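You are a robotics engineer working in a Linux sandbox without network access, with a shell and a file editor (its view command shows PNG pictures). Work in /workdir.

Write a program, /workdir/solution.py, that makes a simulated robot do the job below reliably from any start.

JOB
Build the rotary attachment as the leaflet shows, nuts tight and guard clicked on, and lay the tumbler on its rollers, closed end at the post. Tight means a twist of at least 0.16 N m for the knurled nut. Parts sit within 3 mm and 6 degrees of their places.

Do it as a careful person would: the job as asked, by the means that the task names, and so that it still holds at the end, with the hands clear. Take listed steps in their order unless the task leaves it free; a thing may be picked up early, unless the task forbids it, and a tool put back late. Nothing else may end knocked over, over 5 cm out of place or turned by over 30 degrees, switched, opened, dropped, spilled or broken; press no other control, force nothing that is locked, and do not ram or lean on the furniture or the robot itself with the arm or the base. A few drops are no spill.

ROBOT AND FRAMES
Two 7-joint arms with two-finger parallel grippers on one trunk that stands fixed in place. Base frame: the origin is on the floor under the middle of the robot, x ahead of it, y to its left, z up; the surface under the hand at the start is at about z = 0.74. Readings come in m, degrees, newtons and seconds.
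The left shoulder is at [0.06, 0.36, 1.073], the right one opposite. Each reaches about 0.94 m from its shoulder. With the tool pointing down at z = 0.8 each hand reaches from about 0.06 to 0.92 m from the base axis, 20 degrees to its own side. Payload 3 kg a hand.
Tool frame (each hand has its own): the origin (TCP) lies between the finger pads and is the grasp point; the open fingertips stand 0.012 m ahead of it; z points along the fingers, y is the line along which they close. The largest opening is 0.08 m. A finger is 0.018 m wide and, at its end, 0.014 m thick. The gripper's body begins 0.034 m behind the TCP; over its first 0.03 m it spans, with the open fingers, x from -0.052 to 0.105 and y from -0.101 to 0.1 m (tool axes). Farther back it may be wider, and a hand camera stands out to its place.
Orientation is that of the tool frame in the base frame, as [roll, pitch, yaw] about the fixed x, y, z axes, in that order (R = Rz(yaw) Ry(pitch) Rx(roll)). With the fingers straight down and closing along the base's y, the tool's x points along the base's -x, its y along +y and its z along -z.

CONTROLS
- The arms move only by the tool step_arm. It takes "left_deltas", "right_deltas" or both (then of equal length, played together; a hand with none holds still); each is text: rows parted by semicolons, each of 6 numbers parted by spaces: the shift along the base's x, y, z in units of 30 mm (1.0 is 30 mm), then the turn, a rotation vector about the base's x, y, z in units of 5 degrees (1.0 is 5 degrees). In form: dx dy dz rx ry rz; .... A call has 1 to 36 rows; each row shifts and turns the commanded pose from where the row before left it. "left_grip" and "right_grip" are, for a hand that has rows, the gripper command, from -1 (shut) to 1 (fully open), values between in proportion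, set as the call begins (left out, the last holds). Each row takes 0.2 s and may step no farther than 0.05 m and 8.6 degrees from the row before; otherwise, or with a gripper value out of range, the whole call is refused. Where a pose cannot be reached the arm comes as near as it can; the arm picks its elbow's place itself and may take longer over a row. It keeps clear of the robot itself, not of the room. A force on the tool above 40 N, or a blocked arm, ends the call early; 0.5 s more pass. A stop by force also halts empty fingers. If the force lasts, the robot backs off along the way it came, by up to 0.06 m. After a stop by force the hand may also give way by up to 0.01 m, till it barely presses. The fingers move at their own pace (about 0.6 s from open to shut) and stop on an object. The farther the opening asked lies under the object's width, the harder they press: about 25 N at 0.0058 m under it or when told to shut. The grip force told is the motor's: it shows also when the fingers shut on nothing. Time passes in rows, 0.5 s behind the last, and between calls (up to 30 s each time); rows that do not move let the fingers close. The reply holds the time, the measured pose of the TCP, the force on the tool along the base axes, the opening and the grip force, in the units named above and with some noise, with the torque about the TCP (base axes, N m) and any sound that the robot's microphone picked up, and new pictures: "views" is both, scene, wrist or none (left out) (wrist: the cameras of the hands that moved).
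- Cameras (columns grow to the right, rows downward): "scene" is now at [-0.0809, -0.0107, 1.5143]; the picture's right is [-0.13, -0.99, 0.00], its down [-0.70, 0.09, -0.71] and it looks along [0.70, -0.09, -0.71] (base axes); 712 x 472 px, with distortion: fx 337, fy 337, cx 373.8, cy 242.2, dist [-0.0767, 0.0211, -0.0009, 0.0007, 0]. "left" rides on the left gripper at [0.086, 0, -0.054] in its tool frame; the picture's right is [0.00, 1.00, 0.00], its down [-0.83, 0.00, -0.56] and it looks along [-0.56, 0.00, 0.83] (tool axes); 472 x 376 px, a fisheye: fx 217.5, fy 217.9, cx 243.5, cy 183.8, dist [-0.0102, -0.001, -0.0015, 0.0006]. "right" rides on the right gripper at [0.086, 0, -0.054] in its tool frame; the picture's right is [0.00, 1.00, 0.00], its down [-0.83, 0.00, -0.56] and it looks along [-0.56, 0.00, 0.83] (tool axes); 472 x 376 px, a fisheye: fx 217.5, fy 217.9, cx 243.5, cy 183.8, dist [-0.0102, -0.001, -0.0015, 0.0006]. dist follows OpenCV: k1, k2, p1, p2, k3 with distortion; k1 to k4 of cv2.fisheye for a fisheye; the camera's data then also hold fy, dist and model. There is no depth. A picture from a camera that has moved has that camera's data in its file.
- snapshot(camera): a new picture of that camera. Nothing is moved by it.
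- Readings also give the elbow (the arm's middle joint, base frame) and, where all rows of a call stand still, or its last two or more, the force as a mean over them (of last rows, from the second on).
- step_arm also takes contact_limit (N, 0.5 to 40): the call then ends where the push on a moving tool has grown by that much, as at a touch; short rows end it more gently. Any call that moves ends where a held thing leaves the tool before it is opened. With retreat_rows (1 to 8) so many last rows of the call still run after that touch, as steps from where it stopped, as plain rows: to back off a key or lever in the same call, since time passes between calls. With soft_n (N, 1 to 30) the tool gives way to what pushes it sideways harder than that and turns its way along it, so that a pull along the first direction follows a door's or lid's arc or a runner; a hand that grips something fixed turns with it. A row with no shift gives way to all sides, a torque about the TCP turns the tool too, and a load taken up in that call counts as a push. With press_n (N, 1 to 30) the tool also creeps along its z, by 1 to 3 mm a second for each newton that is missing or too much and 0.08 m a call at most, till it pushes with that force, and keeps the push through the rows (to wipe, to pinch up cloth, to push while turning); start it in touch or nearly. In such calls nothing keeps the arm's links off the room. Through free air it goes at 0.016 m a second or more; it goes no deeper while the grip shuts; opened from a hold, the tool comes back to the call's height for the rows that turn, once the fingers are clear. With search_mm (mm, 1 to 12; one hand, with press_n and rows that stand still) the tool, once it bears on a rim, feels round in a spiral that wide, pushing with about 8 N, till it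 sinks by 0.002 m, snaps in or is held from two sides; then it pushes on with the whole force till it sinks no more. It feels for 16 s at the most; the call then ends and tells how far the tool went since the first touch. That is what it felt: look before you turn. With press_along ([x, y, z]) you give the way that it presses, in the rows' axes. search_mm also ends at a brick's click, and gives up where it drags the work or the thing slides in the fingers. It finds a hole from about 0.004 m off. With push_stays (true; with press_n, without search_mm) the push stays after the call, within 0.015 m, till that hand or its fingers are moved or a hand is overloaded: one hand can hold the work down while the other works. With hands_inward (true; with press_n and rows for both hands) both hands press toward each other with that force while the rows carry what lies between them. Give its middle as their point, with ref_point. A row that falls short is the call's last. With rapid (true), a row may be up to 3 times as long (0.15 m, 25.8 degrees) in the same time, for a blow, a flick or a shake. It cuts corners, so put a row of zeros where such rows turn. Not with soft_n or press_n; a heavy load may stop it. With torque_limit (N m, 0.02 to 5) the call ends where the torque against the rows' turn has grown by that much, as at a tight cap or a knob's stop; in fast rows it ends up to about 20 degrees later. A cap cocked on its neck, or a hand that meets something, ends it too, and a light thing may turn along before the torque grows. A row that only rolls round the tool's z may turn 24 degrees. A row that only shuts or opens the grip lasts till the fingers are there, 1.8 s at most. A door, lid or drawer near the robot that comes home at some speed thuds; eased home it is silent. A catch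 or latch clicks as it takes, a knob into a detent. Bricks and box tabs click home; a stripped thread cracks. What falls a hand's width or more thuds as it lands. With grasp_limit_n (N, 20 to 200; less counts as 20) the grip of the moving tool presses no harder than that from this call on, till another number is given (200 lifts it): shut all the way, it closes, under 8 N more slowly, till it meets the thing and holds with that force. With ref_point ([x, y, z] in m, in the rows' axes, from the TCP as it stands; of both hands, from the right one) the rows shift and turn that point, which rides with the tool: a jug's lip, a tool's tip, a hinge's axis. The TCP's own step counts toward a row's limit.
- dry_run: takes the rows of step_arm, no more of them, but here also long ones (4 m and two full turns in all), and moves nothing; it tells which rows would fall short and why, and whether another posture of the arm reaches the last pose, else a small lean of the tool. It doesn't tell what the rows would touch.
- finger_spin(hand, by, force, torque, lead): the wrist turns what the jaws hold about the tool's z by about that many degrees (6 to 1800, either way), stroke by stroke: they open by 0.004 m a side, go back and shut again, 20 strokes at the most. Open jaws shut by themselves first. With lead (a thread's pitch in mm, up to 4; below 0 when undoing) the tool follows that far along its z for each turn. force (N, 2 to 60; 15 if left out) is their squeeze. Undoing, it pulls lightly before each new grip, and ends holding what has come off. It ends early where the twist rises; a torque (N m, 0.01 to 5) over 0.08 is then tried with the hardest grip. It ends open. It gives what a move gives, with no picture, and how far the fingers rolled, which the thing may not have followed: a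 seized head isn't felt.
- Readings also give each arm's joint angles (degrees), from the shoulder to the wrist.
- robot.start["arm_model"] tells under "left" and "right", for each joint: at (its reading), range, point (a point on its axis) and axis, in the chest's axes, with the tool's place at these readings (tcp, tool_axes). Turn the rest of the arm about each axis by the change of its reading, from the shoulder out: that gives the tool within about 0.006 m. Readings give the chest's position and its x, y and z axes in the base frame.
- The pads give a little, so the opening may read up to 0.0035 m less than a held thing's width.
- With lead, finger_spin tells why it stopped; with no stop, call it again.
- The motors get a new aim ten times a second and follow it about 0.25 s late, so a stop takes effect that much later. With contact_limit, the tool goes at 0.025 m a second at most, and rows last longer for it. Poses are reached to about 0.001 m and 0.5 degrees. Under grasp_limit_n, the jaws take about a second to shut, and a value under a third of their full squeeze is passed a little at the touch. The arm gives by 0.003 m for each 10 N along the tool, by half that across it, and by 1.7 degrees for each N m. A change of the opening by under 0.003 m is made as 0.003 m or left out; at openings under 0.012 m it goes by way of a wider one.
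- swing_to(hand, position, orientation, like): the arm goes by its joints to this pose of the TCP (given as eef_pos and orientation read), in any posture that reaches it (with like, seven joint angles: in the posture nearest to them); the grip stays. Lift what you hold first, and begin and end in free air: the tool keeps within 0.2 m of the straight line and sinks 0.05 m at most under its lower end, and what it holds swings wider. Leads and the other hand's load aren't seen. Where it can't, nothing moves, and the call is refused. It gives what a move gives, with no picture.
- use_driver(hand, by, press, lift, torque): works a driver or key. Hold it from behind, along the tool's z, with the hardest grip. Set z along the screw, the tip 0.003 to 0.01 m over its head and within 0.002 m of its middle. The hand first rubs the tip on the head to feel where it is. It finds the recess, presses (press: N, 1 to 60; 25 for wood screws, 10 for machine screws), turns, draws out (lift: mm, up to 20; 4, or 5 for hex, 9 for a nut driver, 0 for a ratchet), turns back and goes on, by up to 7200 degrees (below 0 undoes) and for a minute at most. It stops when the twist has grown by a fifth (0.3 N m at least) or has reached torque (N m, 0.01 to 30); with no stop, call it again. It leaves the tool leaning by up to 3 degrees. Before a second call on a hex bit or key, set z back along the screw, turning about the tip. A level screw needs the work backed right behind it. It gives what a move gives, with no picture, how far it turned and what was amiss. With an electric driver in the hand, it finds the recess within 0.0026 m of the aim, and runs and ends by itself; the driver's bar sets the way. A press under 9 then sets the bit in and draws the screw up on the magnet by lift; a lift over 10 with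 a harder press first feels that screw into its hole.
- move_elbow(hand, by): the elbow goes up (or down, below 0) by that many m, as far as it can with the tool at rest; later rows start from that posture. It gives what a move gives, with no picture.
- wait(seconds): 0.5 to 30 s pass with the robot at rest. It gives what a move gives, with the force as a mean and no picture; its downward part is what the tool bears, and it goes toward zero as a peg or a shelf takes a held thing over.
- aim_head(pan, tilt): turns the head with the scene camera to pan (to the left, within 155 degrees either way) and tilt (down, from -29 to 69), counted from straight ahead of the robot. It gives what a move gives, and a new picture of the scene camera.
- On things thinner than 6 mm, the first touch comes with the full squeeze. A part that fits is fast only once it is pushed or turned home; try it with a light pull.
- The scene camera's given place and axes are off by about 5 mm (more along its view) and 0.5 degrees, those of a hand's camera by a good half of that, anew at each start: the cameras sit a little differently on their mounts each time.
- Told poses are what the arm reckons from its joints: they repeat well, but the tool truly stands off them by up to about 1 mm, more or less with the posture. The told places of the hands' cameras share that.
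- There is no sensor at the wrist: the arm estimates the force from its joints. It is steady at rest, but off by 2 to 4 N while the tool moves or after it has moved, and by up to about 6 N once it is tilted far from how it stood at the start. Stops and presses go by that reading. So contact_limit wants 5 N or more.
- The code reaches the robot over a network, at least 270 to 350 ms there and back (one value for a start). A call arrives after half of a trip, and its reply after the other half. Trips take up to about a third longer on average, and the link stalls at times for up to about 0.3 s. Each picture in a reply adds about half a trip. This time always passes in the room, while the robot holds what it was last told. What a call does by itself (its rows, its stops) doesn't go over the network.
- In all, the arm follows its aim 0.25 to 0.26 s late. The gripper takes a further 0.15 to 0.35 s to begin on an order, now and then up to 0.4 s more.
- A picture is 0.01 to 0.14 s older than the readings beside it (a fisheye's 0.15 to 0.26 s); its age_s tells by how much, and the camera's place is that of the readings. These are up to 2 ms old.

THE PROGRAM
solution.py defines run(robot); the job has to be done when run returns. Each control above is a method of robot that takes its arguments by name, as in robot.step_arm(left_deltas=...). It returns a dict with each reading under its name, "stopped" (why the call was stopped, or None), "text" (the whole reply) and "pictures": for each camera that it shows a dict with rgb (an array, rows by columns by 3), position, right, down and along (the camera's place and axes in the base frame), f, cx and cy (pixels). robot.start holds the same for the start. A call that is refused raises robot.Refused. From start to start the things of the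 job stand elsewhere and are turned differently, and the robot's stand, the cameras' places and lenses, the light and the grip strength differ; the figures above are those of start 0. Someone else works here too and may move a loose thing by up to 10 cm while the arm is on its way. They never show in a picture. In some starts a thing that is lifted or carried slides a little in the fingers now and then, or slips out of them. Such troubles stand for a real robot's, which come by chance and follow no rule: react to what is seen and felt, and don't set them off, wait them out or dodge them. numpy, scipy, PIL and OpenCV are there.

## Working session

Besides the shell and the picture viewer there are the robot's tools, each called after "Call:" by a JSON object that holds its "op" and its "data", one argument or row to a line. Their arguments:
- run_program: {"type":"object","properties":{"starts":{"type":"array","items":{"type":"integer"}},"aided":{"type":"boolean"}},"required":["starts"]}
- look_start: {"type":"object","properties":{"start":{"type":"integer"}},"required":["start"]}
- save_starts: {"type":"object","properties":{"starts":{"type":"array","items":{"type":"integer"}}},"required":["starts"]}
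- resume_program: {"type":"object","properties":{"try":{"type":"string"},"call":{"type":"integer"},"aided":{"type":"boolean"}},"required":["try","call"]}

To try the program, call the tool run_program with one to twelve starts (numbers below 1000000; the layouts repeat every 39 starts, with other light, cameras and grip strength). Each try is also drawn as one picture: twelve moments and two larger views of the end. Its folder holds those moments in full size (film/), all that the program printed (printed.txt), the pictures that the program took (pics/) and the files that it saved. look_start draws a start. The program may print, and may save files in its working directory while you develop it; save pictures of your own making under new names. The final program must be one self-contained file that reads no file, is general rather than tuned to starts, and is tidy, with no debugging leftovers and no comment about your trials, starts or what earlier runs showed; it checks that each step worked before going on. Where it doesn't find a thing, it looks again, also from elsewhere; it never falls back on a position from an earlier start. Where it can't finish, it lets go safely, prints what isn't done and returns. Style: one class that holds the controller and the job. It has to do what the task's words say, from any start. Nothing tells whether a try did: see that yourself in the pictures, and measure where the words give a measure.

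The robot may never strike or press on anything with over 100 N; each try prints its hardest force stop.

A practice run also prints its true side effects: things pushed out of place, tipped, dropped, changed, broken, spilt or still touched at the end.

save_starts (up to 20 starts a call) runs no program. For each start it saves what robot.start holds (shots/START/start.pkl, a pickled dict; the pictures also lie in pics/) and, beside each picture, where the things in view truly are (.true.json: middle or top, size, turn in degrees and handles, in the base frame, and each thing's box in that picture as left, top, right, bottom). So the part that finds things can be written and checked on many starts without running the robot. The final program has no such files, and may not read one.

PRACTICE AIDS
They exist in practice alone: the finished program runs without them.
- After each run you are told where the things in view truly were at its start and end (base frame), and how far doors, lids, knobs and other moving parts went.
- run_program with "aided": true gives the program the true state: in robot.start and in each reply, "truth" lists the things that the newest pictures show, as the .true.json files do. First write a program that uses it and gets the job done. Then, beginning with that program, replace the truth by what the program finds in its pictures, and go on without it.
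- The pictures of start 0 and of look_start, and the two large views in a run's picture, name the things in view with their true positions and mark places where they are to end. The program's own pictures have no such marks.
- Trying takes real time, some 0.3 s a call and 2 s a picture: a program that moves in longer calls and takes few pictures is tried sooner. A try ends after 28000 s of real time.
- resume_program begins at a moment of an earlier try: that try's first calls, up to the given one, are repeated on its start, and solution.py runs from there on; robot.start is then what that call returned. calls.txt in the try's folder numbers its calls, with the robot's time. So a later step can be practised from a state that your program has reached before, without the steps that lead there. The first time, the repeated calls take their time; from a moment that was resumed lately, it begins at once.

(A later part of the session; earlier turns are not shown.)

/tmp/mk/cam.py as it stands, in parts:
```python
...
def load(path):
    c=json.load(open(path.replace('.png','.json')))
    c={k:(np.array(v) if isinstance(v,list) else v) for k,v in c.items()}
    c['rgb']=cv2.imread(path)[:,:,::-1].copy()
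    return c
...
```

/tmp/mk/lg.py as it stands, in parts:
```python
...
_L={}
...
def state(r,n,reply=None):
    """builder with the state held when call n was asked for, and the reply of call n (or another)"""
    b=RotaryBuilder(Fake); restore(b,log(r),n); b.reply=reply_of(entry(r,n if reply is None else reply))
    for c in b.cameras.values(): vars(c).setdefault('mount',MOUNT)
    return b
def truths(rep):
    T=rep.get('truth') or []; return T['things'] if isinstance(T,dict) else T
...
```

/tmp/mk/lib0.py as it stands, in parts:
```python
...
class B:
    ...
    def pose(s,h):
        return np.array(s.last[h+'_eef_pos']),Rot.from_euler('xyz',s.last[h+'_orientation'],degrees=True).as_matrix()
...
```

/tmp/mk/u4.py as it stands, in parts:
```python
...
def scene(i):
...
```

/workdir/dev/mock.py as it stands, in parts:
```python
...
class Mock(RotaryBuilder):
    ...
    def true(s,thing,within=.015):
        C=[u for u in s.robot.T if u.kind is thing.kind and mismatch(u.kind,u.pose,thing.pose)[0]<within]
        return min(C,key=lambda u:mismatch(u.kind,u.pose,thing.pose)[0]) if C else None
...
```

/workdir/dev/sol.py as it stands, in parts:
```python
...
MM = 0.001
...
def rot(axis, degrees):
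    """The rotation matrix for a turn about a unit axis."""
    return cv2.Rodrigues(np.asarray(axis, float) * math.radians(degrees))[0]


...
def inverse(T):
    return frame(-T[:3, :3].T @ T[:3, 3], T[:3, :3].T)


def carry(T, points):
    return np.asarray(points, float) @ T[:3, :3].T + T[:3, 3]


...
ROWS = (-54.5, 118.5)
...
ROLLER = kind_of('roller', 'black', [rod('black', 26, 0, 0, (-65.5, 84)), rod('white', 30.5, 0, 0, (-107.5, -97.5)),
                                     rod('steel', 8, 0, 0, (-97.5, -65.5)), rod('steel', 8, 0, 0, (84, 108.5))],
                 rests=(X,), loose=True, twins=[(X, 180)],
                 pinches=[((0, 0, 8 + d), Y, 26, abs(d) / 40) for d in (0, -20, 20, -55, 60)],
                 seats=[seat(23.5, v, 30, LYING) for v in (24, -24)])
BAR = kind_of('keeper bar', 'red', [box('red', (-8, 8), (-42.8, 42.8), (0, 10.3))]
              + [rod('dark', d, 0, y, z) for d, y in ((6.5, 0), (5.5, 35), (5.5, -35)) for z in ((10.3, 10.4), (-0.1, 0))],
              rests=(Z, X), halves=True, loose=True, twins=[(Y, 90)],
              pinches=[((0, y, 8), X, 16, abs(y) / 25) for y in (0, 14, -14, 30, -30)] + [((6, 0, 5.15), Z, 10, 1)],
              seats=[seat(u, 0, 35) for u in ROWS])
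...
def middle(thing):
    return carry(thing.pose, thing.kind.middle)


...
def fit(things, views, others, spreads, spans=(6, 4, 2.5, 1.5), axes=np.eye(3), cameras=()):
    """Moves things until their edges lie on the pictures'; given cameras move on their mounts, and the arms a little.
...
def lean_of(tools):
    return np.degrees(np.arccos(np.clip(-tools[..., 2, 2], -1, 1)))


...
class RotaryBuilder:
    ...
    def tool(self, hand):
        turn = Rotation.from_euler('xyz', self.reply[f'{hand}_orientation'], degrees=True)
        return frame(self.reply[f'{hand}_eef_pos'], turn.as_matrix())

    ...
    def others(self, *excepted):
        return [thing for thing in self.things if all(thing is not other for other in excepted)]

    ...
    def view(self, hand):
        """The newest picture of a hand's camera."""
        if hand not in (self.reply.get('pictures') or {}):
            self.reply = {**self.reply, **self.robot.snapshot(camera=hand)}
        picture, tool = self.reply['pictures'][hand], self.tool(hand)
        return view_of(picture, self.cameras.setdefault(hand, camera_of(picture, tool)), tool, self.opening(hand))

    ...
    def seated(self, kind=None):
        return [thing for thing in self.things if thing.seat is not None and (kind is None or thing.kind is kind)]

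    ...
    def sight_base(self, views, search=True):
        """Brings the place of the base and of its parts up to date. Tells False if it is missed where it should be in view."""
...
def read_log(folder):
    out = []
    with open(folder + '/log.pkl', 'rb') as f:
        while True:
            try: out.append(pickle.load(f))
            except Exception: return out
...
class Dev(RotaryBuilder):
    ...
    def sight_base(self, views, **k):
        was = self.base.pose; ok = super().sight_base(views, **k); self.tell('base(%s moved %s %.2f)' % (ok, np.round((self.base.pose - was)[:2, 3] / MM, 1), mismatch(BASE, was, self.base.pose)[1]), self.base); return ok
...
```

```bash
cd /workdir/dev
cat > end_check.py <<'E'
from lg import *
import glob
NOM={'bearing block':[(u,v) for u in ROWS for v in (24,-24)],'stepper motor':[(-104.5,0)],'drive roller':[(23.5,24),(23.5,-24)],'keeper bar':[(u,0) for u in ROWS],'knurled nut':[(u,0) for u in ROWS],'gear guard':[(-80,0)],'stop post':[(90.5,0)],'steel tumbler':[(27,0)]}
E={k:[] for k in NOM}
for r in sorted(sum([glob.glob(f'/workdir/runs/{a}_start*') for a in sys.argv[1:]],[])):
    if 'is built' not in open(r+'/printed.txt').read(): continue
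    L=read_log(r); T=[truths(e['reply']) for e in L if e['reply'].get('pictures')][-1]; del L
    B=[t for t in T if t['name']=='rotary base']
    if not B: continue
    if not E['stop post']: print(B[0])
    R=rot(Z,B[0]['yaw']); c=np.array(B[0]['centre'])
    for t in T:
        if t['name'] in NOM:
            p=(np.array(t['centre'])-c)@R/MM; d=min((p[:2]-n for n in NOM[t['name']]),key=np.linalg.norm)
            E[t['name']].append([*d,t['centre'][2]/MM,(t['yaw']-B[0]['yaw']+45)%90-45,t['tilt']])
np.set_printoptions(precision=1,suppress=True,linewidth=150)
for k,v in E.items(): v=np.array(v); print('%-14s'%k,len(v),'mean',v.mean(0),'min',v.min(0),'max',v.max(0))
print(np.sort(np.array(E['drive roller'])[:,0])); print(np.sort(np.array(E['steel tumbler'])[:,0]))
E
python end_check.py 026 027 028
```

```text
{'name': 'rotary base', 'centre': [0.799, 0.074, 0.776], 'size': [0.28, 0.12, 0.073], 'yaw': -86.0, 'tilt': 0, 'foot_top_z': [0.74, 0.813]}
bearing block  132 mean [ -0.   -0.  771.    0.1   0. ] min [ -1.5  -1.3 771.   -1.    0. ] max [  1.2   1.9 771.    2.    0. ]
stepper motor  33 mean [  0.4   0.  777.    0.    0. ] min [ -0.5  -1.2 777.   -1.    0. ] max [  1.5   1.8 777.    1.    0. ]
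drive roller   66 mean [  0.8  -0.  784.    0.   90. ] min [ -1.5  -1.4 784.   -1.   90. ] max [  2.9   1.2 784.    1.   90. ]
keeper bar     66 mean [ -0.2   0.1 794.    0.1   2.7] min [ -1.5  -1.2 794.   -1.    0. ] max [  1.4   1.4 794.    1.  180. ]
knurled nut    66 mean [ -0.   -0.  806.   -0.8   0. ] min [ -1.3  -1.2 806.  -45.    0. ] max [  1.4   1.  806.   44.    0. ]
gear guard     33 mean [  0.4  -0.1 781.    0.2   0. ] min [ -0.3  -1.3 781.    0.    0. ] max [  1.    1.4 781.    1.    0. ]
stop post      33 mean [ -0.2   0.1 802.    0.7   0.4] min [ -1.4  -1.1 802.  -45.    0. ] max [  1.6   1.1 802.   44.    3. ]
steel tumbler  33 mean [ -0.3  -0.2 816.5  -0.   90. ] min [ -2.  -1. 816.  -5.  90.] max [  2.1   0.6 817.    1.   90. ]
[-1.5 -1.5 -1.5 -1.4 -1.2 -0.7 -0.7 -0.7 -0.7 -0.5 -0.4 -0.3 -0.3 -0.2  0.1  0.1  0.1  0.2  0.2  0.3  0.4  0.5  0.5  0.5  0.5  0.5  0.5  0.5  0.5
  0.5  0.6  0.7  0.7  0.7  0.7  0.8  0.8  1.1  1.1  1.3  1.3  1.3  1.3  1.4  1.5  1.5  1.5  1.7  1.7  1.8  1.8  1.8  1.9  1.9  1.9  1.9  2.   2.1
  2.2  2.3  2.3  2.4  2.5  2.7  2.9  2.9]
[-2.  -1.  -1.  -1.  -1.  -1.  -1.  -1.  -0.9 -0.9 -0.9 -0.9 -0.8 -0.8 -0.8 -0.7 -0.  -0.  -0.   0.   0.   0.   0.   0.   0.   0.1  0.2  0.2  1.
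  1.   1.   2.   2.1]
```

```bash
cd /workdir/dev && cat > roll1.py <<'E'
from lg import *
import glob
out=[]
for r in sorted(sum([glob.glob(f'/workdir/runs/{a}_start*') for a in sys.argv[1:]],[])):
    L=read_log(r); lg_=sys.modules['lg']; lg_._L.clear(); lg_._L[r]=L
    def rel(rep,near):
        T=truths(rep); B=[t for t in T if t['name']=='rotary base']; Rs=[t for t in T if t['name']=='drive roller']
        if not B or not Rs: return np.nan,np.nan,np.nan
        R=rot(Z,B[0]['yaw']); t=min(Rs,key=lambda t:np.linalg.norm(np.array(t['centre'])-near))
        return ((np.array(t['centre'])-B[0]['centre'])@R/MM)[0]-23.5, np.array(t['centre']), np.array(B[0]['centre'])
    last=[e for e in L if e['reply'].get('pictures')][-1]['reply']
    for i,e in enumerate(L[:-1]):
        if e['stack'].endswith('mount>let_go') and e['reply'].get('pictures'):
            j=max(k for k in range(i) if L[k]['reply'].get('pictures'))
            b=state(r,L[j]['n']+1,L[j]['n'])
            if not b.held or b.held.kind is not ROLLER: continue
            h=b.working; tool=b.tool(h); t=b.held; U=b.base.pose[:3,0]
            p=carry(tool@t.in_hand,ROLLER.middle); u0,c,bc=rel(L[j]['reply'],p)
            est=carry(inverse(b.base.pose),p)[0]/MM-23.5
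            u1=rel(e['reply'],p)[0]; u2=rel(last,p)[0]
            g=inverse(t.in_hand)
            print(r[-3:],h[0],L[j]['n'],'grip z%4.0f lean%3.0f camside%+.0f'%(g[2,3]/MM,lean_of(tool),np.sign(tool[0,0])),'roll err%5.1f base err%5.1f slid%5.1f'%((p-c)@U/MM,(b.base.pose[:3,3]-bc)@U/MM,(carry(t.in_hand,ROLLER.middle)-carry(t.taken,ROLLER.middle))@t.in_hand[:3,2]/MM),'expected%5.1f placed%5.1f end%5.1f'%(u0-est,u1,u2))
            out.append([(p-c)@U/MM,(b.base.pose[:3,3]-bc)@U/MM,u0-est,u1,u2])
out=np.array(out); print(np.nanmean(out,0).round(2),np.nanstd(out,0).round(2))
E
python roll1.py 027 028; grep -n "def pinched" -A32 ../parts/*.py | cut -d- -f3- | cut -c1-135
```

```text
184 r 89 grip z  11 lean 29 camside-1 roll err -2.9 base err -0.8 slid -1.5 expected  2.3 placed  2.3 end  1.9
184 r 102 grip z  28 lean  9 camside+1 roll err  0.2 base err  0.7 slid -0.0 expected  0.3 placed -1.3 end  0.1
186 l 70 grip z   7 lean 15 camside+1 roll err  0.5 base err -0.3 slid  0.6 expected -1.0 placed -1.5 end -1.5
186 r 84 grip z   8 lean  5 camside+1 roll err  0.8 base err  1.0 slid  0.0 expected  0.2 placed  0.5 end  0.5
187 r 76 grip z   7 lean  5 camside+1 roll err  0.5 base err  0.9 slid  0.2 expected  0.3 placed  0.5 end  0.5
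187 r 86 grip z   8 lean  5 camside+1 roll err  1.1 base err  1.7 slid  0.5 expected  0.8 placed -1.5 end -1.5
188 r 98 grip z  30 lean 17 camside+1 roll err  0.6 base err  2.6 slid -1.0 expected  2.2 placed  2.5 end  0.5
188 r 108 grip z   8 lean  6 camside-1 roll err  1.5 base err  2.1 slid  0.1 expected  0.6 placed  0.5 end  0.5
189 l 86 grip z -11 lean  0 camside+1 roll err -1.7 base err -0.7 slid -0.5 expected  0.9 placed  2.3 end  1.3
189 l 96 grip z -12 lean  9 camside+1 roll err -1.4 base err -0.8 slid -0.1 expected  0.5 placed  1.8 end  1.8
190 l 111 grip z -48 lean 15 camside+1 roll err -1.6 base err -1.0 slid -0.4 expected  0.8 placed  0.7 end -0.3
190 r 122 grip z   8 lean 30 camside-1 roll err  1.9 base err  2.0 slid  0.8 expected  0.0 placed -1.7 end -0.7
191 r 96 grip z  10 lean 16 camside-1 roll err -2.8 base err -0.1 slid -1.2 expected  2.6 placed  2.5 end  2.5
191 r 109 grip z   7 lean  5 camside+1 roll err  1.1 base err  0.5 slid  0.2 expected -0.4 placed -2.5 end -1.5
192 r 96 grip z   8 lean  0 camside-1 roll err  1.4 base err  1.7 slid -0.1 expected  0.3 placed  1.6 end  1.5
192 r 106 grip z   7 lean  5 camside-1 roll err  1.6 base err  1.7 slid  1.3 expected  0.2 placed  0.7 end  0.7
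193 r 149 grip z  30 lean 36 camside+1 roll err  0.5 base err  1.9 slid -0.9 expected  1.3 placed  2.0 end  2.3
193 r 159 grip z   8 lean 26 camside-1 roll err  1.3 base err  2.0 slid -0.2 expected  0.8 placed  0.3 end  0.8
194 r 84 grip z  10 lean 16 camside-1 roll err -2.5 base err -0.3 slid -1.2 expected  2.1 placed  2.3 end  2.9
194 r 97 grip z   8 lean  5 camside+1 roll err  1.3 base err  0.3 slid  0.1 expected -1.0 placed -0.4 end  1.1
195 r 91 grip z   8 lean  5 camside+1 roll err  0.1 base err  0.4 slid  0.1 expected  0.3 placed -2.2 end -1.2
195 r 113 grip z   8 lean  5 camside+1 roll err  0.4 base err  0.4 slid -0.2 expected -0.0 placed  0.3 end  1.3
196 l 89 grip z   7 lean 16 camside+1 roll err  0.5 base err -0.5 slid  0.2 expected -1.2 placed -0.7 end -0.7
196 l 101 grip z   1 lean 30 camside+1 roll err  0.6 base err -0.3 slid  0.3 expected -0.7 placed -0.3 end -0.4
197 r 71 grip z  28 lean 24 camside-1 roll err -0.4 base err  1.3 slid  0.1 expected  1.6 placed  1.7 end  1.7
197 r 81 grip z   9 lean  9 camside-1 roll err  0.4 base err  0.9 slid -0.8 expected  0.6 placed  0.6 end  0.5
198 r 113 grip z  11 lean 25 camside-1 roll err -3.1 base err -1.0 slid -1.6 expected  2.2 placed  2.4 end  1.4
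198 r 124 grip z   7 lean  5 camside+1 roll err  1.2 base err  1.1 slid  1.2 expected -0.1 placed  0.7 end  0.7
199 r 90 grip z  10 lean 33 camside-1 roll err -1.0 base err  1.0 slid -1.0 expected  1.8 placed  2.7 end  2.4
199 r 103 grip z  29 lean 10 camside-1 roll err -0.2 base err  0.7 slid -0.6 expected  1.1 placed  1.6 end  2.2
200 l 82 grip z -13 lean  7 camside+1 roll err -2.3 base err -3.1 slid -0.4 expected -1.0 placed  0.1 end  0.1
200 r 93 grip z  29 lean 10 camside+1 roll err -0.7 base err  1.7 slid  0.0 expected  2.5 placed  2.9 end  2.9
201 l 99 grip z   4 lean 23 camside+1 roll err -0.4 base err -1.0 slid  0.5 expected -0.5 placed  0.6 end -0.2
201 l 123 grip z   8 lean  0 camside-1 roll err -2.9 base err -2.4 slid  0.5 expected  0.4 placed  1.4 end  1.3
202 l 119 grip z   4 lean 23 camside+1 roll err  1.3 base err -0.2 slid  0.5 expected -1.3 placed -0.4 end -0.7
202 r 130 grip z  11 lean 18 camside-1 roll err -2.7 base err -1.3 slid -1.6 expected  1.2 placed  1.5 end  2.0
203 l 94 grip z -15 lean 15 camside-1 roll err  0.1 base err  0.3 slid  0.4 expected  0.2 placed  0.5 end  0.5
203 l 105 grip z   1 lean 31 camside-1 roll err  1.4 base err  0.6 slid  0.6 expected -0.7 placed -0.5 end -0.5
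204 r 86 grip z  28 lean  0 camside-1 roll err  0.0 base err  2.5 slid -0.3 expected  2.6 placed  2.0 end  1.9
204 r 96 grip z   8 lean  5 camside-1 roll err  1.4 base err  1.9 slid  0.1 expected  0.5 placed  0.3 end  0.2
205 l 74 grip z   7 lean  0 camside-1 roll err -2.4 base err -0.8 slid  0.3 expected  1.5 placed  1.5 end  1.5
205 l 85 grip z   6 lean 16 camside-1 roll err  1.2 base err  0.3 slid  0.3 expected -0.9 placed  0.5 end  0.5
206 l 94 grip z   7 lean  5 camside-1 roll err -1.7 base err -0.3 slid  0.7 expected  1.2 placed  1.8 end  1.8
206 l 105 grip z   6 lean 16 camside+1 roll err  0.7 base err  0.6 slid  0.5 expected  0.1 placed  0.2 end  0.3
207 l 69 grip z   4 lean 23 camside-1 roll err  0.6 base err  0.8 slid  0.0 expected -0.1 placed  0.7 end  1.1
207 r 82 grip z  30 lean 16 camside-1 roll err -0.3 base err  1.1 slid  0.6 expected  1.8 placed  0.6 end  0.1
[-0.16  0.43  0.59  0.7   0.74] [1.46 1.23 1.08 1.34 1.16]
../parts/c_vision.py:271:def pinched(thing, taken, view, others):
    """The best fit of a held thing, which may have slid down or swung between the pads since it was taken in a given pose."""
    axes, pads, best = view.tool[:3, :3] @ thing.axes, carry(view.tool, PAD_CENTRE * Z), Record(merit=-1)
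    downs, swinging = (0, 6 * MM, 12 * MM), 0.13 if thing.kind.radius > 0.04 else 0.25
    ways = [(AS_TAKEN, 0, 0, 0)] + [(SLID, 0.07, 0, down) for down in downs]
    ways += [(SWUNG, swinging, turn, down) for turn in (0, 12, -12, 25, -25) for down in downs]
    if thing.kind is POST:
        ways = [(np.array(AS_TAKEN) / 50, 0, *dangle(view.tool @ taken, axes, pads, view))]
    kind = Record(shape=thing.kind.shape, middle=carry(inverse(taken), PAD_CENTRE * Z))
    for spreads, doubt, turn, down in ways:
        pose = shifted(turned(view.tool @ taken, rot(axes[:, 1], turn), pads), -down * axes[:, 2])
        guess = Record(kind=kind, taken=taken, pose=pose)
        fit([guess], [view], others, [spreads], NEAR_SPANS, axes)
        across, _, up = (middle(guess) - pads) @ axes / MM
        guess.merit = guess.quality - doubt - np.clip(0.02 * (abs(across) - 2), 0, 0.1) - np.clip(0.04 * (up - 1.5), 0, 0.1)
        best = max(best, guess, key=lambda option: option.merit)
        if best.merit > 0.68 and spreads is SWUNG:
            break
    return best


def outdoes(views, thing, rival, others):
    """Whether a look-alike pose beats the expected one: by its edges, on average and in sum, and by its colours."""
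    gain = (thing.quality - 0.3) * thing.support - (rival.quality - 0.3) * rival.support
    if thing.quality < rival.quality + 0.04 or gain < 0.03 * max(thing.support, rival.support):
        return False
    placed, total, count = [(t.kind.shape, t.pose) for t in (thing, rival, *others)], 0, 20
    for view in views:
        pixels = 2.0 * np.argwhere((covered(view, placed[:2], 0) * open_field(view))[::2, ::2])[:, ::-1]
        stuffs = []
        for solids in (gather([own] + placed[2:]) for own in placed[:2]):
            index = cast(solids, eye_of(view)[:3, 3], rays_of(view, pixels))[0]
            stuffs.append(np.where(index >= 0, solids.stuff[index], 'table'))
```

```bash
cd /workdir && grep -n "^def fit" -A62 parts/c_vision.py | cut -d- -f2- | cut -c1-135; grep -nE "^(AS_TAKEN|SLID|SWUNG|RESTING|ASKEW|NEAR_SPANS|CONVINCING|CERTAIN)" parts/*.py
```

```text
201:def fit(things, views, others, spreads, spans=(6, 4, 2.5, 1.5), axes=np.eye(3), cameras=()):
    """Moves things until their edges lie on the pictures'; given cameras move on their mounts, and the arms a little.

    Each thing is held to its first pose by six spreads (shifts and turns along the given axes).
    Afterwards it has a quality from 0 to 1 and the number of edge points that were in view.
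    """
    bodies = [*things, *cameras, *(views if cameras else ())]
    slots = {id(body): slice(6 * i, 6 * i + 6) for i, body in enumerate(bodies)}
    spreads = list(spreads) + [MOUNTING] * len(cameras)
    stiffness = 1 / np.concatenate(spreads + [ARM_ERROR] * (len(bodies) - len(spreads))) ** 2
    drift = np.zeros(len(stiffness))
    for body in bodies[len(things):]:
        drift[slots[id(body)]] = np.r_[body.error[:3, 3], rotvec(body.error[:3, :3])]
    for span in spans:
        rows = []
        for thing, view in itertools.product(things + [None] * bool(cameras), views):
            edges = outline(view, thing, others) if thing else pad_edges(view)
            if edges is None:
                continue
            offset, merit = edge_offsets(view, edges, span)
            nudged = project(view, edges.points + 1e-5 * np.eye(3)[:, None]) - edges.pixels
            pull = (nudged * edges.normals).sum(2).T / 1e-5
            movers = [(thing, frame(middle(thing), axes), 1), (view, view.tool, -1)] if thing else []
            table = np.zeros((len(offset), len(drift)))
            for body, origin, sign in movers + [(view.camera, eye_of(view), -1)]:
                if id(body) in slots:
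                    lever = np.cross(edges.points - origin[:3, 3], pull)
                    table[:, slots[id(body)]] = sign * np.hstack([pull @ origin[:3, :3], lever @ origin[:3, :3]])
            rows.append((table, offset, merit, edges.weights, np.full(len(offset), id(thing))))
        if not rows:
            for thing in things:
                thing.quality, thing.support = 0, 0
            return
        table, offset, merit, share, owner = map(np.concatenate, zip(*rows))
        step = np.zeros(len(drift))
        for width in (span, span / 2, span / 3):
            weight = share * merit / (1 + ((offset - table @ step) / width) ** 2) / max(1, span / 2) ** 2
            normal = table.T @ (table * weight[:, None]) + np.diag(stiffness)
            step = np.linalg.solve(normal, table.T @ (weight * offset) - stiffness * drift)
        drift += step
        match = np.minimum(1, merit / 0.4) * np.exp(-0.5 * ((offset - table @ step) / 1.1) ** 2)
        for thing in things:
            origin, mine = frame(middle(thing), axes), owner == id(thing)
            thing.pose = origin @ nudge(step[slots[id(thing)]]) @ inverse(origin) @ thing.pose
            thing.support = share[mine].sum()
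            thing.quality = (share * match)[mine].sum() / (thing.support + 6)
        for body in bodies[len(things):]:
            body.error = body.error @ nudge(step[slots[id(body)]])
        for view in views if cameras else ():
            view.tool = view.tool @ nudge(step[slots[id(view)]])


def dangle(pose, axes, pads, view):
    """How far the post has swung (degrees) and slid (m) in the pads, by its foot and the rim of its cap."""
    ways = np.array(list(itertools.product(np.arange(-20, 20.1, 0.25), np.arange(-8, 15, 0.5) * MM)))
    poses = np.array([shifted(turned(pose, rot(axes[:, 1], turn), pads), -down * axes[:, 2]) for turn, down in ways])
    facing = unit(carry(inverse(pose), eye_of(view)[:3, 3]) * [1, 1, 0])

    def steps(picture, heights, gap):
        points = np.array([[[6.8 * rot(Z, side) @ facing + (height + end) * Z for end in (-gap, gap)] for side in (-40, 0, 40)]
                           for height in heights])
        values = sample(picture, project(view, spread_over(poses, points.reshape(-1, 3) * MM)))
        return np.diff(values.reshape(len(poses), len(heights), 3, 2, -1), axis=3)[:, :, :, 0]
parts/c_vision.py:13:RESTING = (20 * MM, 20 * MM, 0.05 * MM, 0.0005, 0.0005, 0.4)
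parts/c_vision.py:14:ASKEW = (20 * MM, 20 * MM, 4 * MM, 0.3, 0.3, 0.4)
parts/c_vision.py:15:AS_TAKEN = (2 * MM, 0.2 * MM, 0.15 * MM, 0.001, 0.001, 0.002)
parts/c_vision.py:16:SLID = (2 * MM, 0.2 * MM, 3 * MM, 0.001, 0.001, 0.002)
parts/c_vision.py:17:SWUNG = (2 * MM, 0.2 * MM, 3 * MM, 0.002, 0.1, 0.002)
parts/c_vision.py:20:NEAR_SPANS = (12, 8, 5, 3, 1.5)
parts/c_vision.py:23:CONVINCING, CERTAIN = 0.5, 0.6
```

```bash
cd /workdir/dev && cat > roll2.py <<'E'
from lg import *
import glob
out={}
def rel(rep,near):
    T=truths(rep); B=[t for t in T if t['name']=='rotary base']; Rs=[t for t in T if t['name']=='drive roller']
    if not B or not Rs: return np.nan
    t=min(Rs,key=lambda t:np.linalg.norm(np.array(t['centre'])-near))
    return ((np.array(t['centre'])-B[0]['centre'])@rot(Z,B[0]['yaw'])/MM)[0]-23.5
def est(b,t,views,seat):
    t.pose=b.base.pose@seat; b.sight_base(views,search=False)
    seen=Record(kind=ROLLER,pose=b.base.pose@seat)
    fit([seen],views,b.others(t),[(3*MM,1*MM,0.3*MM,0.001,0.002,0.005)],(6,4,2.5,1.5),b.base.pose[:3,:3])
    return carry(inverse(b.base.pose),middle(seen))[0]/MM-23.5
for r in sorted(sum([glob.glob(f'/workdir/runs/{a}_start*') for a in sys.argv[1:]],[])):
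    L=read_log(r); lg_=sys.modules['lg']; lg_._L.clear(); lg_._L[r]=L; line=''
    for i,e in enumerate(L[:-2]):
        if e['reply'].get('pictures') and (e['stack'].endswith('mount>let_go') or 'insert' in e['stack']):
            b=state(r,e['n']+1,e['n']); h=list(e['reply']['pictures'])[0]
            if b.base is None: continue
            before=state(r,e['n']-1).held if e['stack'].endswith('let_go') else b.held
            if before is None: continue
            if e['stack'].endswith('let_go') and before.kind is ROLLER and b.seated(ROLLER):
                ts=[min(b.seated(ROLLER),key=lambda t:np.linalg.norm(middle(t)-b.tool(h)[:3,3]))]; tag='go'
            elif before.kind is BAR:
                ts=b.seated(ROLLER); tag=('bargo' if e['stack'].endswith('let_go') else 'barhov')+('T' if carry(inverse(b.base.pose),b.tool(h)[:3,3])[0]>0 else 'M')
            else: continue
            v=b.view(h)
            for t in ts:
                u=est(b,t,[v],t.seat); tr=rel(e['reply'],middle(t)); out.setdefault(tag,[]).append((tr,u))
                if tag=='go': line+=' %s true%5.1f est%5.1f'%(h[0],tr,u)
    print(r[-3:],line)
for k,v in out.items():
    v=np.array(v); v=v[np.isfinite(v[:,0])]; d=v[:,1]-v[:,0]; print(k,len(v),'bias %.2f sd %.2f max %.1f slope %.2f'%(d.mean(),d.std(),np.abs(d-d.mean()).max(),np.polyfit(v[:,0],v[:,1],1)[0]))
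E
time python roll2.py 027 028
```

```text
184 
185 
186 
187 
188 
189 
190 
191 
192 
193 
194 
195 
196 
197 
198 
199 
200 
201 
202 
203 
204 
205 
206 
207 
barhovM 50 bias -0.53 sd 0.41 max 0.9 slope 1.03
barhovT 58 bias -0.92 sd 1.05 max 2.6 slope 0.94
real	0m29.878s
user	0m47.808s
sys	0m1.845s
```

```bash
cd /workdir/dev && sed -i "s/before=state(r,e\['n'\]-1).held/before=state(r,e['n']-2).held/" roll2.py && python roll2.py 026 027 028 | cut -c1-80; python - <<'E'
import json,glob
T=json.load(open(sorted(glob.glob('/workdir/shots/0/pics/*scene.true.json'))[0]))
T=T['things'] if isinstance(T,dict) else T
for t in T:
    if t['name'] in('drive roller','stepper motor','steel tumbler'): print(t)
E
```

```text
172  r true  2.7 est  2.2 r true  1.5 est  1.4
173  r true  0.9 est  0.6 r true -1.4 est -0.5
174  r true  0.3 est  0.2 r true  1.6 est  1.5
175  l true  0.6 est  0.6 r true  1.5 est  0.9
176  l true  0.9 est -0.4 l true  1.1 est -0.1
177  l true  1.1 est  0.6 r true  1.1 est  1.1
178  r true  1.5 est  0.6 r true  2.5 est  1.8
179  r true  1.2 est  0.5 r true  0.8 est  1.0
180  r true  0.5 est  1.2
181  l true -1.9 est -1.5 r true  0.9 est  1.9
182  r true -0.7 est -1.5 r true  0.8 est  1.6
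183  r true  3.3 est  2.2 r true  0.2 est -0.0
184  r true  2.3 est  2.0 r true -1.3 est -0.6
185 
186  l true -1.5 est -0.9 r true  0.5 est  0.7
187  r true  0.5 est -0.0 r true -1.5 est -1.4
188  r true  2.5 est  2.2 r true  0.5 est  0.9
189  l true  2.3 est  0.7 l true  1.8 est  0.9
190  l true  0.7 est -0.0 r true -1.7 est -1.4
191  r true  2.5 est  1.8 r true -2.5 est -1.5
192  r true  1.6 est -0.1 r true  0.7 est  0.8
193  r true  2.0 est  2.0 r true  0.3 est  1.0
194  r true  2.3 est  1.8 r true -0.4 est  0.4
195  r true -2.2 est -1.7 r true  0.3 est  0.7
196  l true -0.7 est -0.1 l true -0.3 est  0.0
197  r true  1.7 est  2.2 r true  0.6 est  1.0
198  r true  2.4 est  1.9 r true  0.7 est  0.9
199  r true  2.7 est  2.1 r true  1.6 est  1.8
200  l true  0.1 est -0.0 r true  2.9 est  2.8
201  l true  0.6 est -0.3 l true  1.4 est  0.1
202  l true -0.4 est -1.1 r true  1.5 est  0.5
203  l true  0.5 est  0.9 l true -0.5 est -0.7
204  r true  2.0 est  1.7 r true  0.3 est  0.4
205  l true  1.5 est -0.6 l true  0.5 est  0.4
206  l true  1.8 est -0.1 l true  0.2 est -0.0
207  l true  0.7 est  1.1 r true  0.6 est  1.2
go 69 bias -0.19 sd 0.69 max 1.9 slope 0.71
barhovM 76 bias -0.55 sd 0.48 max 1.3 slope 1.02
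bargoM 70 bias -0.76 sd 0.51 max 1.4 slope 0.91
barhovT 84 bias -0.93 sd 1.02 max 2.6 slope 0.91
bargoT 70 bias -1.29 sd 0.84 max 2.6 slope 0.45
{'name': 'stepper motor', 'centre': [0.76, 0.247, 0.763], 'size': [0.06, 0.072, 0.046], 'yaw': -71.0, 'tilt': 0, 'foot_top_z': [0.74, 0.786], 'box': [251, 222, 272, 247]}
{'name': 'drive roller', 'centre': [0.682, -0.301, 0.763], 'size': [0.03, 0.03, 0.216], 'yaw': -90.0, 'tilt': 90, 'foot_top_z': [0.747, 0.779], 'box': [421, 212, 445, 261]}
{'name': 'drive roller', 'centre': [0.682, -0.359, 0.763], 'size': [0.03, 0.03, 0.216], 'yaw': -90.0, 'tilt': 90, 'foot_top_z': [0.747, 0.779], 'box': [439, 210, 463, 260]}
{'name': 'steel tumbler', 'centre': [0.739, -0.234, 0.796], 'size': [0.056, 0.056, 0.112], 'yaw': -13.0, 'tilt': 0, 'foot_top_z': [0.74, 0.852], 'box': [399, 197, 419, 234]}
```

```bash
cd /workdir; ls; wc -l parts/*; grep -n "def " parts/f_job.py
```

```text
build.sh
dev
parts
pics
runs
shots
solution.py
src
start0
   212 parts/a_geom.py
   142 parts/b_parts.py
   455 parts/c_vision.py
   551 parts/d_plan.py
   649 parts/e_job.py
   343 parts/f_job.py
  2352 total
3:    def take(self, leg):
36:    def let_go(self, hand):
48:    def put_away(self, hand, stops):
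72:    def shift(self, leg):
77:    def drag(self, thing):
92:    def insert(self, leg):
104:        def aim(place, lift):
107:        def check_room():
130:    def lower(self, hand, height):
151:    def sits(self, thing, seat, views, within):
161:    def check(self, thing, seat, view):
167:    def recover(self):
182:    def persist(self, step, patience):
200:    def mount(self, kind, seat):
220:    def twist(self, stroke, squeeze, degrees, step, **options):
226:        def after(turn):
251:    def tighten(self, nut):
283:    def click(self, guard):
304:    def occupant(self, kind, seat):
307:    def build(self):
321:    def withdraw(self):
327:    def report(self):
333:    def work(self):
342:def run(robot):
Run 018 (aided 1,7,8,15,16,37): 1,16 ok. Found: neighbour's grey parts beyond yellow tape missed by carve; nut stroke pivot drift drags base; sight_base fallback weak; tumbler q low (mirror/table edges); false 5deg slide on end-on block; far blocks need rough grasps; rollers in 37 need closing tilt. dev/v9.py = height map picture, v10.py stroke misses
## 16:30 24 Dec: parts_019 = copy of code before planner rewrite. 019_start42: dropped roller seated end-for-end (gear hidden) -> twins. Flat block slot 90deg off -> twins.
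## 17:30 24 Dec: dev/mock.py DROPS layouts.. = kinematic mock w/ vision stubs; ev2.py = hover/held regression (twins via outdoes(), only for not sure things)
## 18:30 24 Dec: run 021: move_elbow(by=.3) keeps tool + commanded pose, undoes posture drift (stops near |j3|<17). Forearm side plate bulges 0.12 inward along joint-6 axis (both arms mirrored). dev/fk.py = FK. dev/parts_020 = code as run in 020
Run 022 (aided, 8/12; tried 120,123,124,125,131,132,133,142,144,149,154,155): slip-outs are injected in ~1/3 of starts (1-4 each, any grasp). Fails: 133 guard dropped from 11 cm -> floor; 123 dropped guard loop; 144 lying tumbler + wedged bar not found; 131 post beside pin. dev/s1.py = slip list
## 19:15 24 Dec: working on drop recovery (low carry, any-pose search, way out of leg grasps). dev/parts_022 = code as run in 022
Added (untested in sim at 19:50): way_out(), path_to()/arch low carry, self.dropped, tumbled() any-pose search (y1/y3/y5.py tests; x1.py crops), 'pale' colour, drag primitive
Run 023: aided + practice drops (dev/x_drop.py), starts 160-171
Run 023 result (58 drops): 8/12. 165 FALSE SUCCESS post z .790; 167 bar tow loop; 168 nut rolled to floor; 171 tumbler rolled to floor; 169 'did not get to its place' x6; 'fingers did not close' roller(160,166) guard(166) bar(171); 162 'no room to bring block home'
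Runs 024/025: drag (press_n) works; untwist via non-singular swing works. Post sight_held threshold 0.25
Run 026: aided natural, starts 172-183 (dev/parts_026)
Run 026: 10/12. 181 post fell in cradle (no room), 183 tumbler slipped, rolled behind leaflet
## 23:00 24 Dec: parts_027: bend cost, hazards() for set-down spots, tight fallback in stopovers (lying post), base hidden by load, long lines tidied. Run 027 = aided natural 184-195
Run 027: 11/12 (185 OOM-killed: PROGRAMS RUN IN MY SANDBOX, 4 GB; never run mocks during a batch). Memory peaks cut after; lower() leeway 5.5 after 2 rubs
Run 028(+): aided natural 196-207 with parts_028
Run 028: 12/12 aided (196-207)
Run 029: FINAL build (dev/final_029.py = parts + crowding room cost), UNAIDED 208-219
Run 029 (final, unaided): 11/12; 211 motor slipped -> x=1.015 out of reach; 219 nut held up x8 then ok
## 01:30 25 Dec: FOUND: torque_limit false stops -> ~8/70 nuts ended loose (total turn <2190; tight = 2197-2222). dev/nut_check2.py RUN.. prints totals from aided logs. Run 029 (unaided) therefore NOT proven. Fix: soft run for counted thread, then rounds of hard 100deg + check; accept after 2 consecutive early (<25deg) stops
```

```bash
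cd /workdir; grep -n "NUT_\|thread" parts/*.py; cat dev/nut_check2.py; cat dev/end_check.py
```

```text
parts/e_job.py:8:NUT_PITCH = 1 * MM
parts/e_job.py:9:NUT_OPEN, NUT_SOFT = 31 * MM, 19.5 * MM
parts/e_job.py:10:NUT_TWIST = 0.16
parts/e_job.py:642:                able = np.tile(np.isfinite(rate(hand, tools[:36], NUT_OPEN, ground) + crowding(tools[:36], NUT_SOFT, ground)), 2)
parts/f_job.py:214:                thing.fast, thing.thread = kind is not NUT and kind is not GUARD, kind.entry[2]
parts/f_job.py:223:        start = shifted(nut.pose @ stroke.grip, nut.thread * Z)
parts/f_job.py:227:            return shifted(turned(start, rot(Z, -turn), nut.pose[:3, 3]), -min(nut.thread, turn / 360 * NUT_PITCH) * Z)
parts/f_job.py:238:        self.grip(hand, NUT_OPEN)
parts/f_job.py:241:        sunk = min(nut.thread, made / 360 * NUT_PITCH)
parts/f_job.py:244:        nut.thread -= sunk
parts/f_job.py:260:        self.travel(hand, shifted(nut.pose @ stroke.grip, 0.04 * Z), NUT_OPEN, look=True)
parts/f_job.py:263:        start = shifted(nut.pose @ stroke.grip, nut.thread * Z)
parts/f_job.py:268:            if nut.thread - sweep / 360 * NUT_PITCH > 0.4 * MM:
parts/f_job.py:269:                self.twist(stroke, NUT_SOFT, sweep, 22)
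parts/f_job.py:270:            elif not self.twist(stroke, 0, sweep, 11, torque_limit=1.2 * NUT_TWIST):
parts/f_job.py:275:            if resists := not self.twist(stroke, 0, min(sweep, 50), 4, torque_limit=1.2 * NUT_TWIST):
from lg import *
import glob
for r in sorted(sum([glob.glob(f'/workdir/runs/{a}_start*') for a in sys.argv[1:]],[])):
    L=read_log(r); S=[]; heard=set()
    for i,e in enumerate(L):
        if 'tighten' not in e['stack']:
            if S and S[-1]['yaw'] is not None:
                tot=0
                for a,b in zip(S,S[1:]):
                    if a['yaw'] is None or b['yaw'] is None: b['d']=np.nan; tot+=b['made']; continue
                    b['d']=(a['yaw']-b['yaw']+30)%360-30; tot+=b['d']
                tot+=S[0]['made']; S[0]['d']=np.nan
                print(r[-3:],'g%.0f'%S[-1]['g'],'z%.4f'%S[-1]['z'],'tot%5.0f'%tot,'lean%2.0f'%S[-1]['lean'],' | '.join('%s%3.0f>%3.0f'%(s['tag'],s['made'],s['d']) for s in S[-5:]),heard or '')
            S=[]; heard=set(); continue
        k=e['kw']; p=e['reply']; h='left' if 'left_deltas' in k else 'right'
        if p.get('heard'): heard.add(str(p['heard']))
        if 'twist' in e['stack'] and 'rapid' in k:
            d=np.sum([[float(v) for v in w.split()] for w in k[h+'_deltas'].split(';')],0)
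            if 'views' not in k:
                tag=('X' if p.get('stopped') else 'L') if 'torque_limit' in k else 'h' if p[h+'_gripper_force']>21 else 's'; g=p[h+'_gripper_force']; pos=np.array(p[h+'_eef_pos'])
                lean=lean_of(Rotation.from_euler('xyz',p[h+'_orientation'],degrees=True).as_matrix())
            else:
                n=[t for t in truths(p) if t['name']=='knurled nut' and np.linalg.norm(np.array(t['centre'])-pos)<0.03]
                S.append(dict(tag=tag,g=g,made=d[5]*5,yaw=n[0]['yaw'] if n else None,z=n[0]['centre'][2] if n else 0,lean=lean))
    del L
from lg import *
import glob
NOM={'bearing block':[(u,v) for u in ROWS for v in (24,-24)],'stepper motor':[(-104.5,0)],'drive roller':[(23.5,24),(23.5,-24)],'keeper bar':[(u,0) for u in ROWS],'knurled nut':[(u,0) for u in ROWS],'gear guard':[(-80,0)],'stop post':[(90.5,0)],'steel tumbler':[(27,0)]}
E={k:[] for k in NOM}
for r in sorted(sum([glob.glob(f'/workdir/runs/{a}_start*') for a in sys.argv[1:]],[])):
    if 'is built' not in open(r+'/printed.txt').read(): continue
    L=read_log(r); T=[truths(e['reply']) for e in L if e['reply'].get('pictures')][-1]; del L
    B=[t for t in T if t['name']=='rotary base']
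    if not B: continue
    if not E['stop post']: print(B[0])
    R=rot(Z,B[0]['yaw']); c=np.array(B[0]['centre'])
    for t in T:
        if t['name'] in NOM:
            p=(np.array(t['centre'])-c)@R/MM; d=min((p[:2]-n for n in NOM[t['name']]),key=np.linalg.norm)
            E[t['name']].append([*d,t['centre'][2]/MM,(t['yaw']-B[0]['yaw']+45)%90-45,t['tilt']])
np.set_printoptions(precision=1,suppress=True,linewidth=150)
for k,v in E.items(): v=np.array(v); print('%-14s'%k,len(v),'mean',v.mean(0),'min',v.min(0),'max',v.max(0))
print(np.sort(np.array(E['drive roller'])[:,0])); print(np.sort(np.array(E['steel tumbler'])[:,0]))
```

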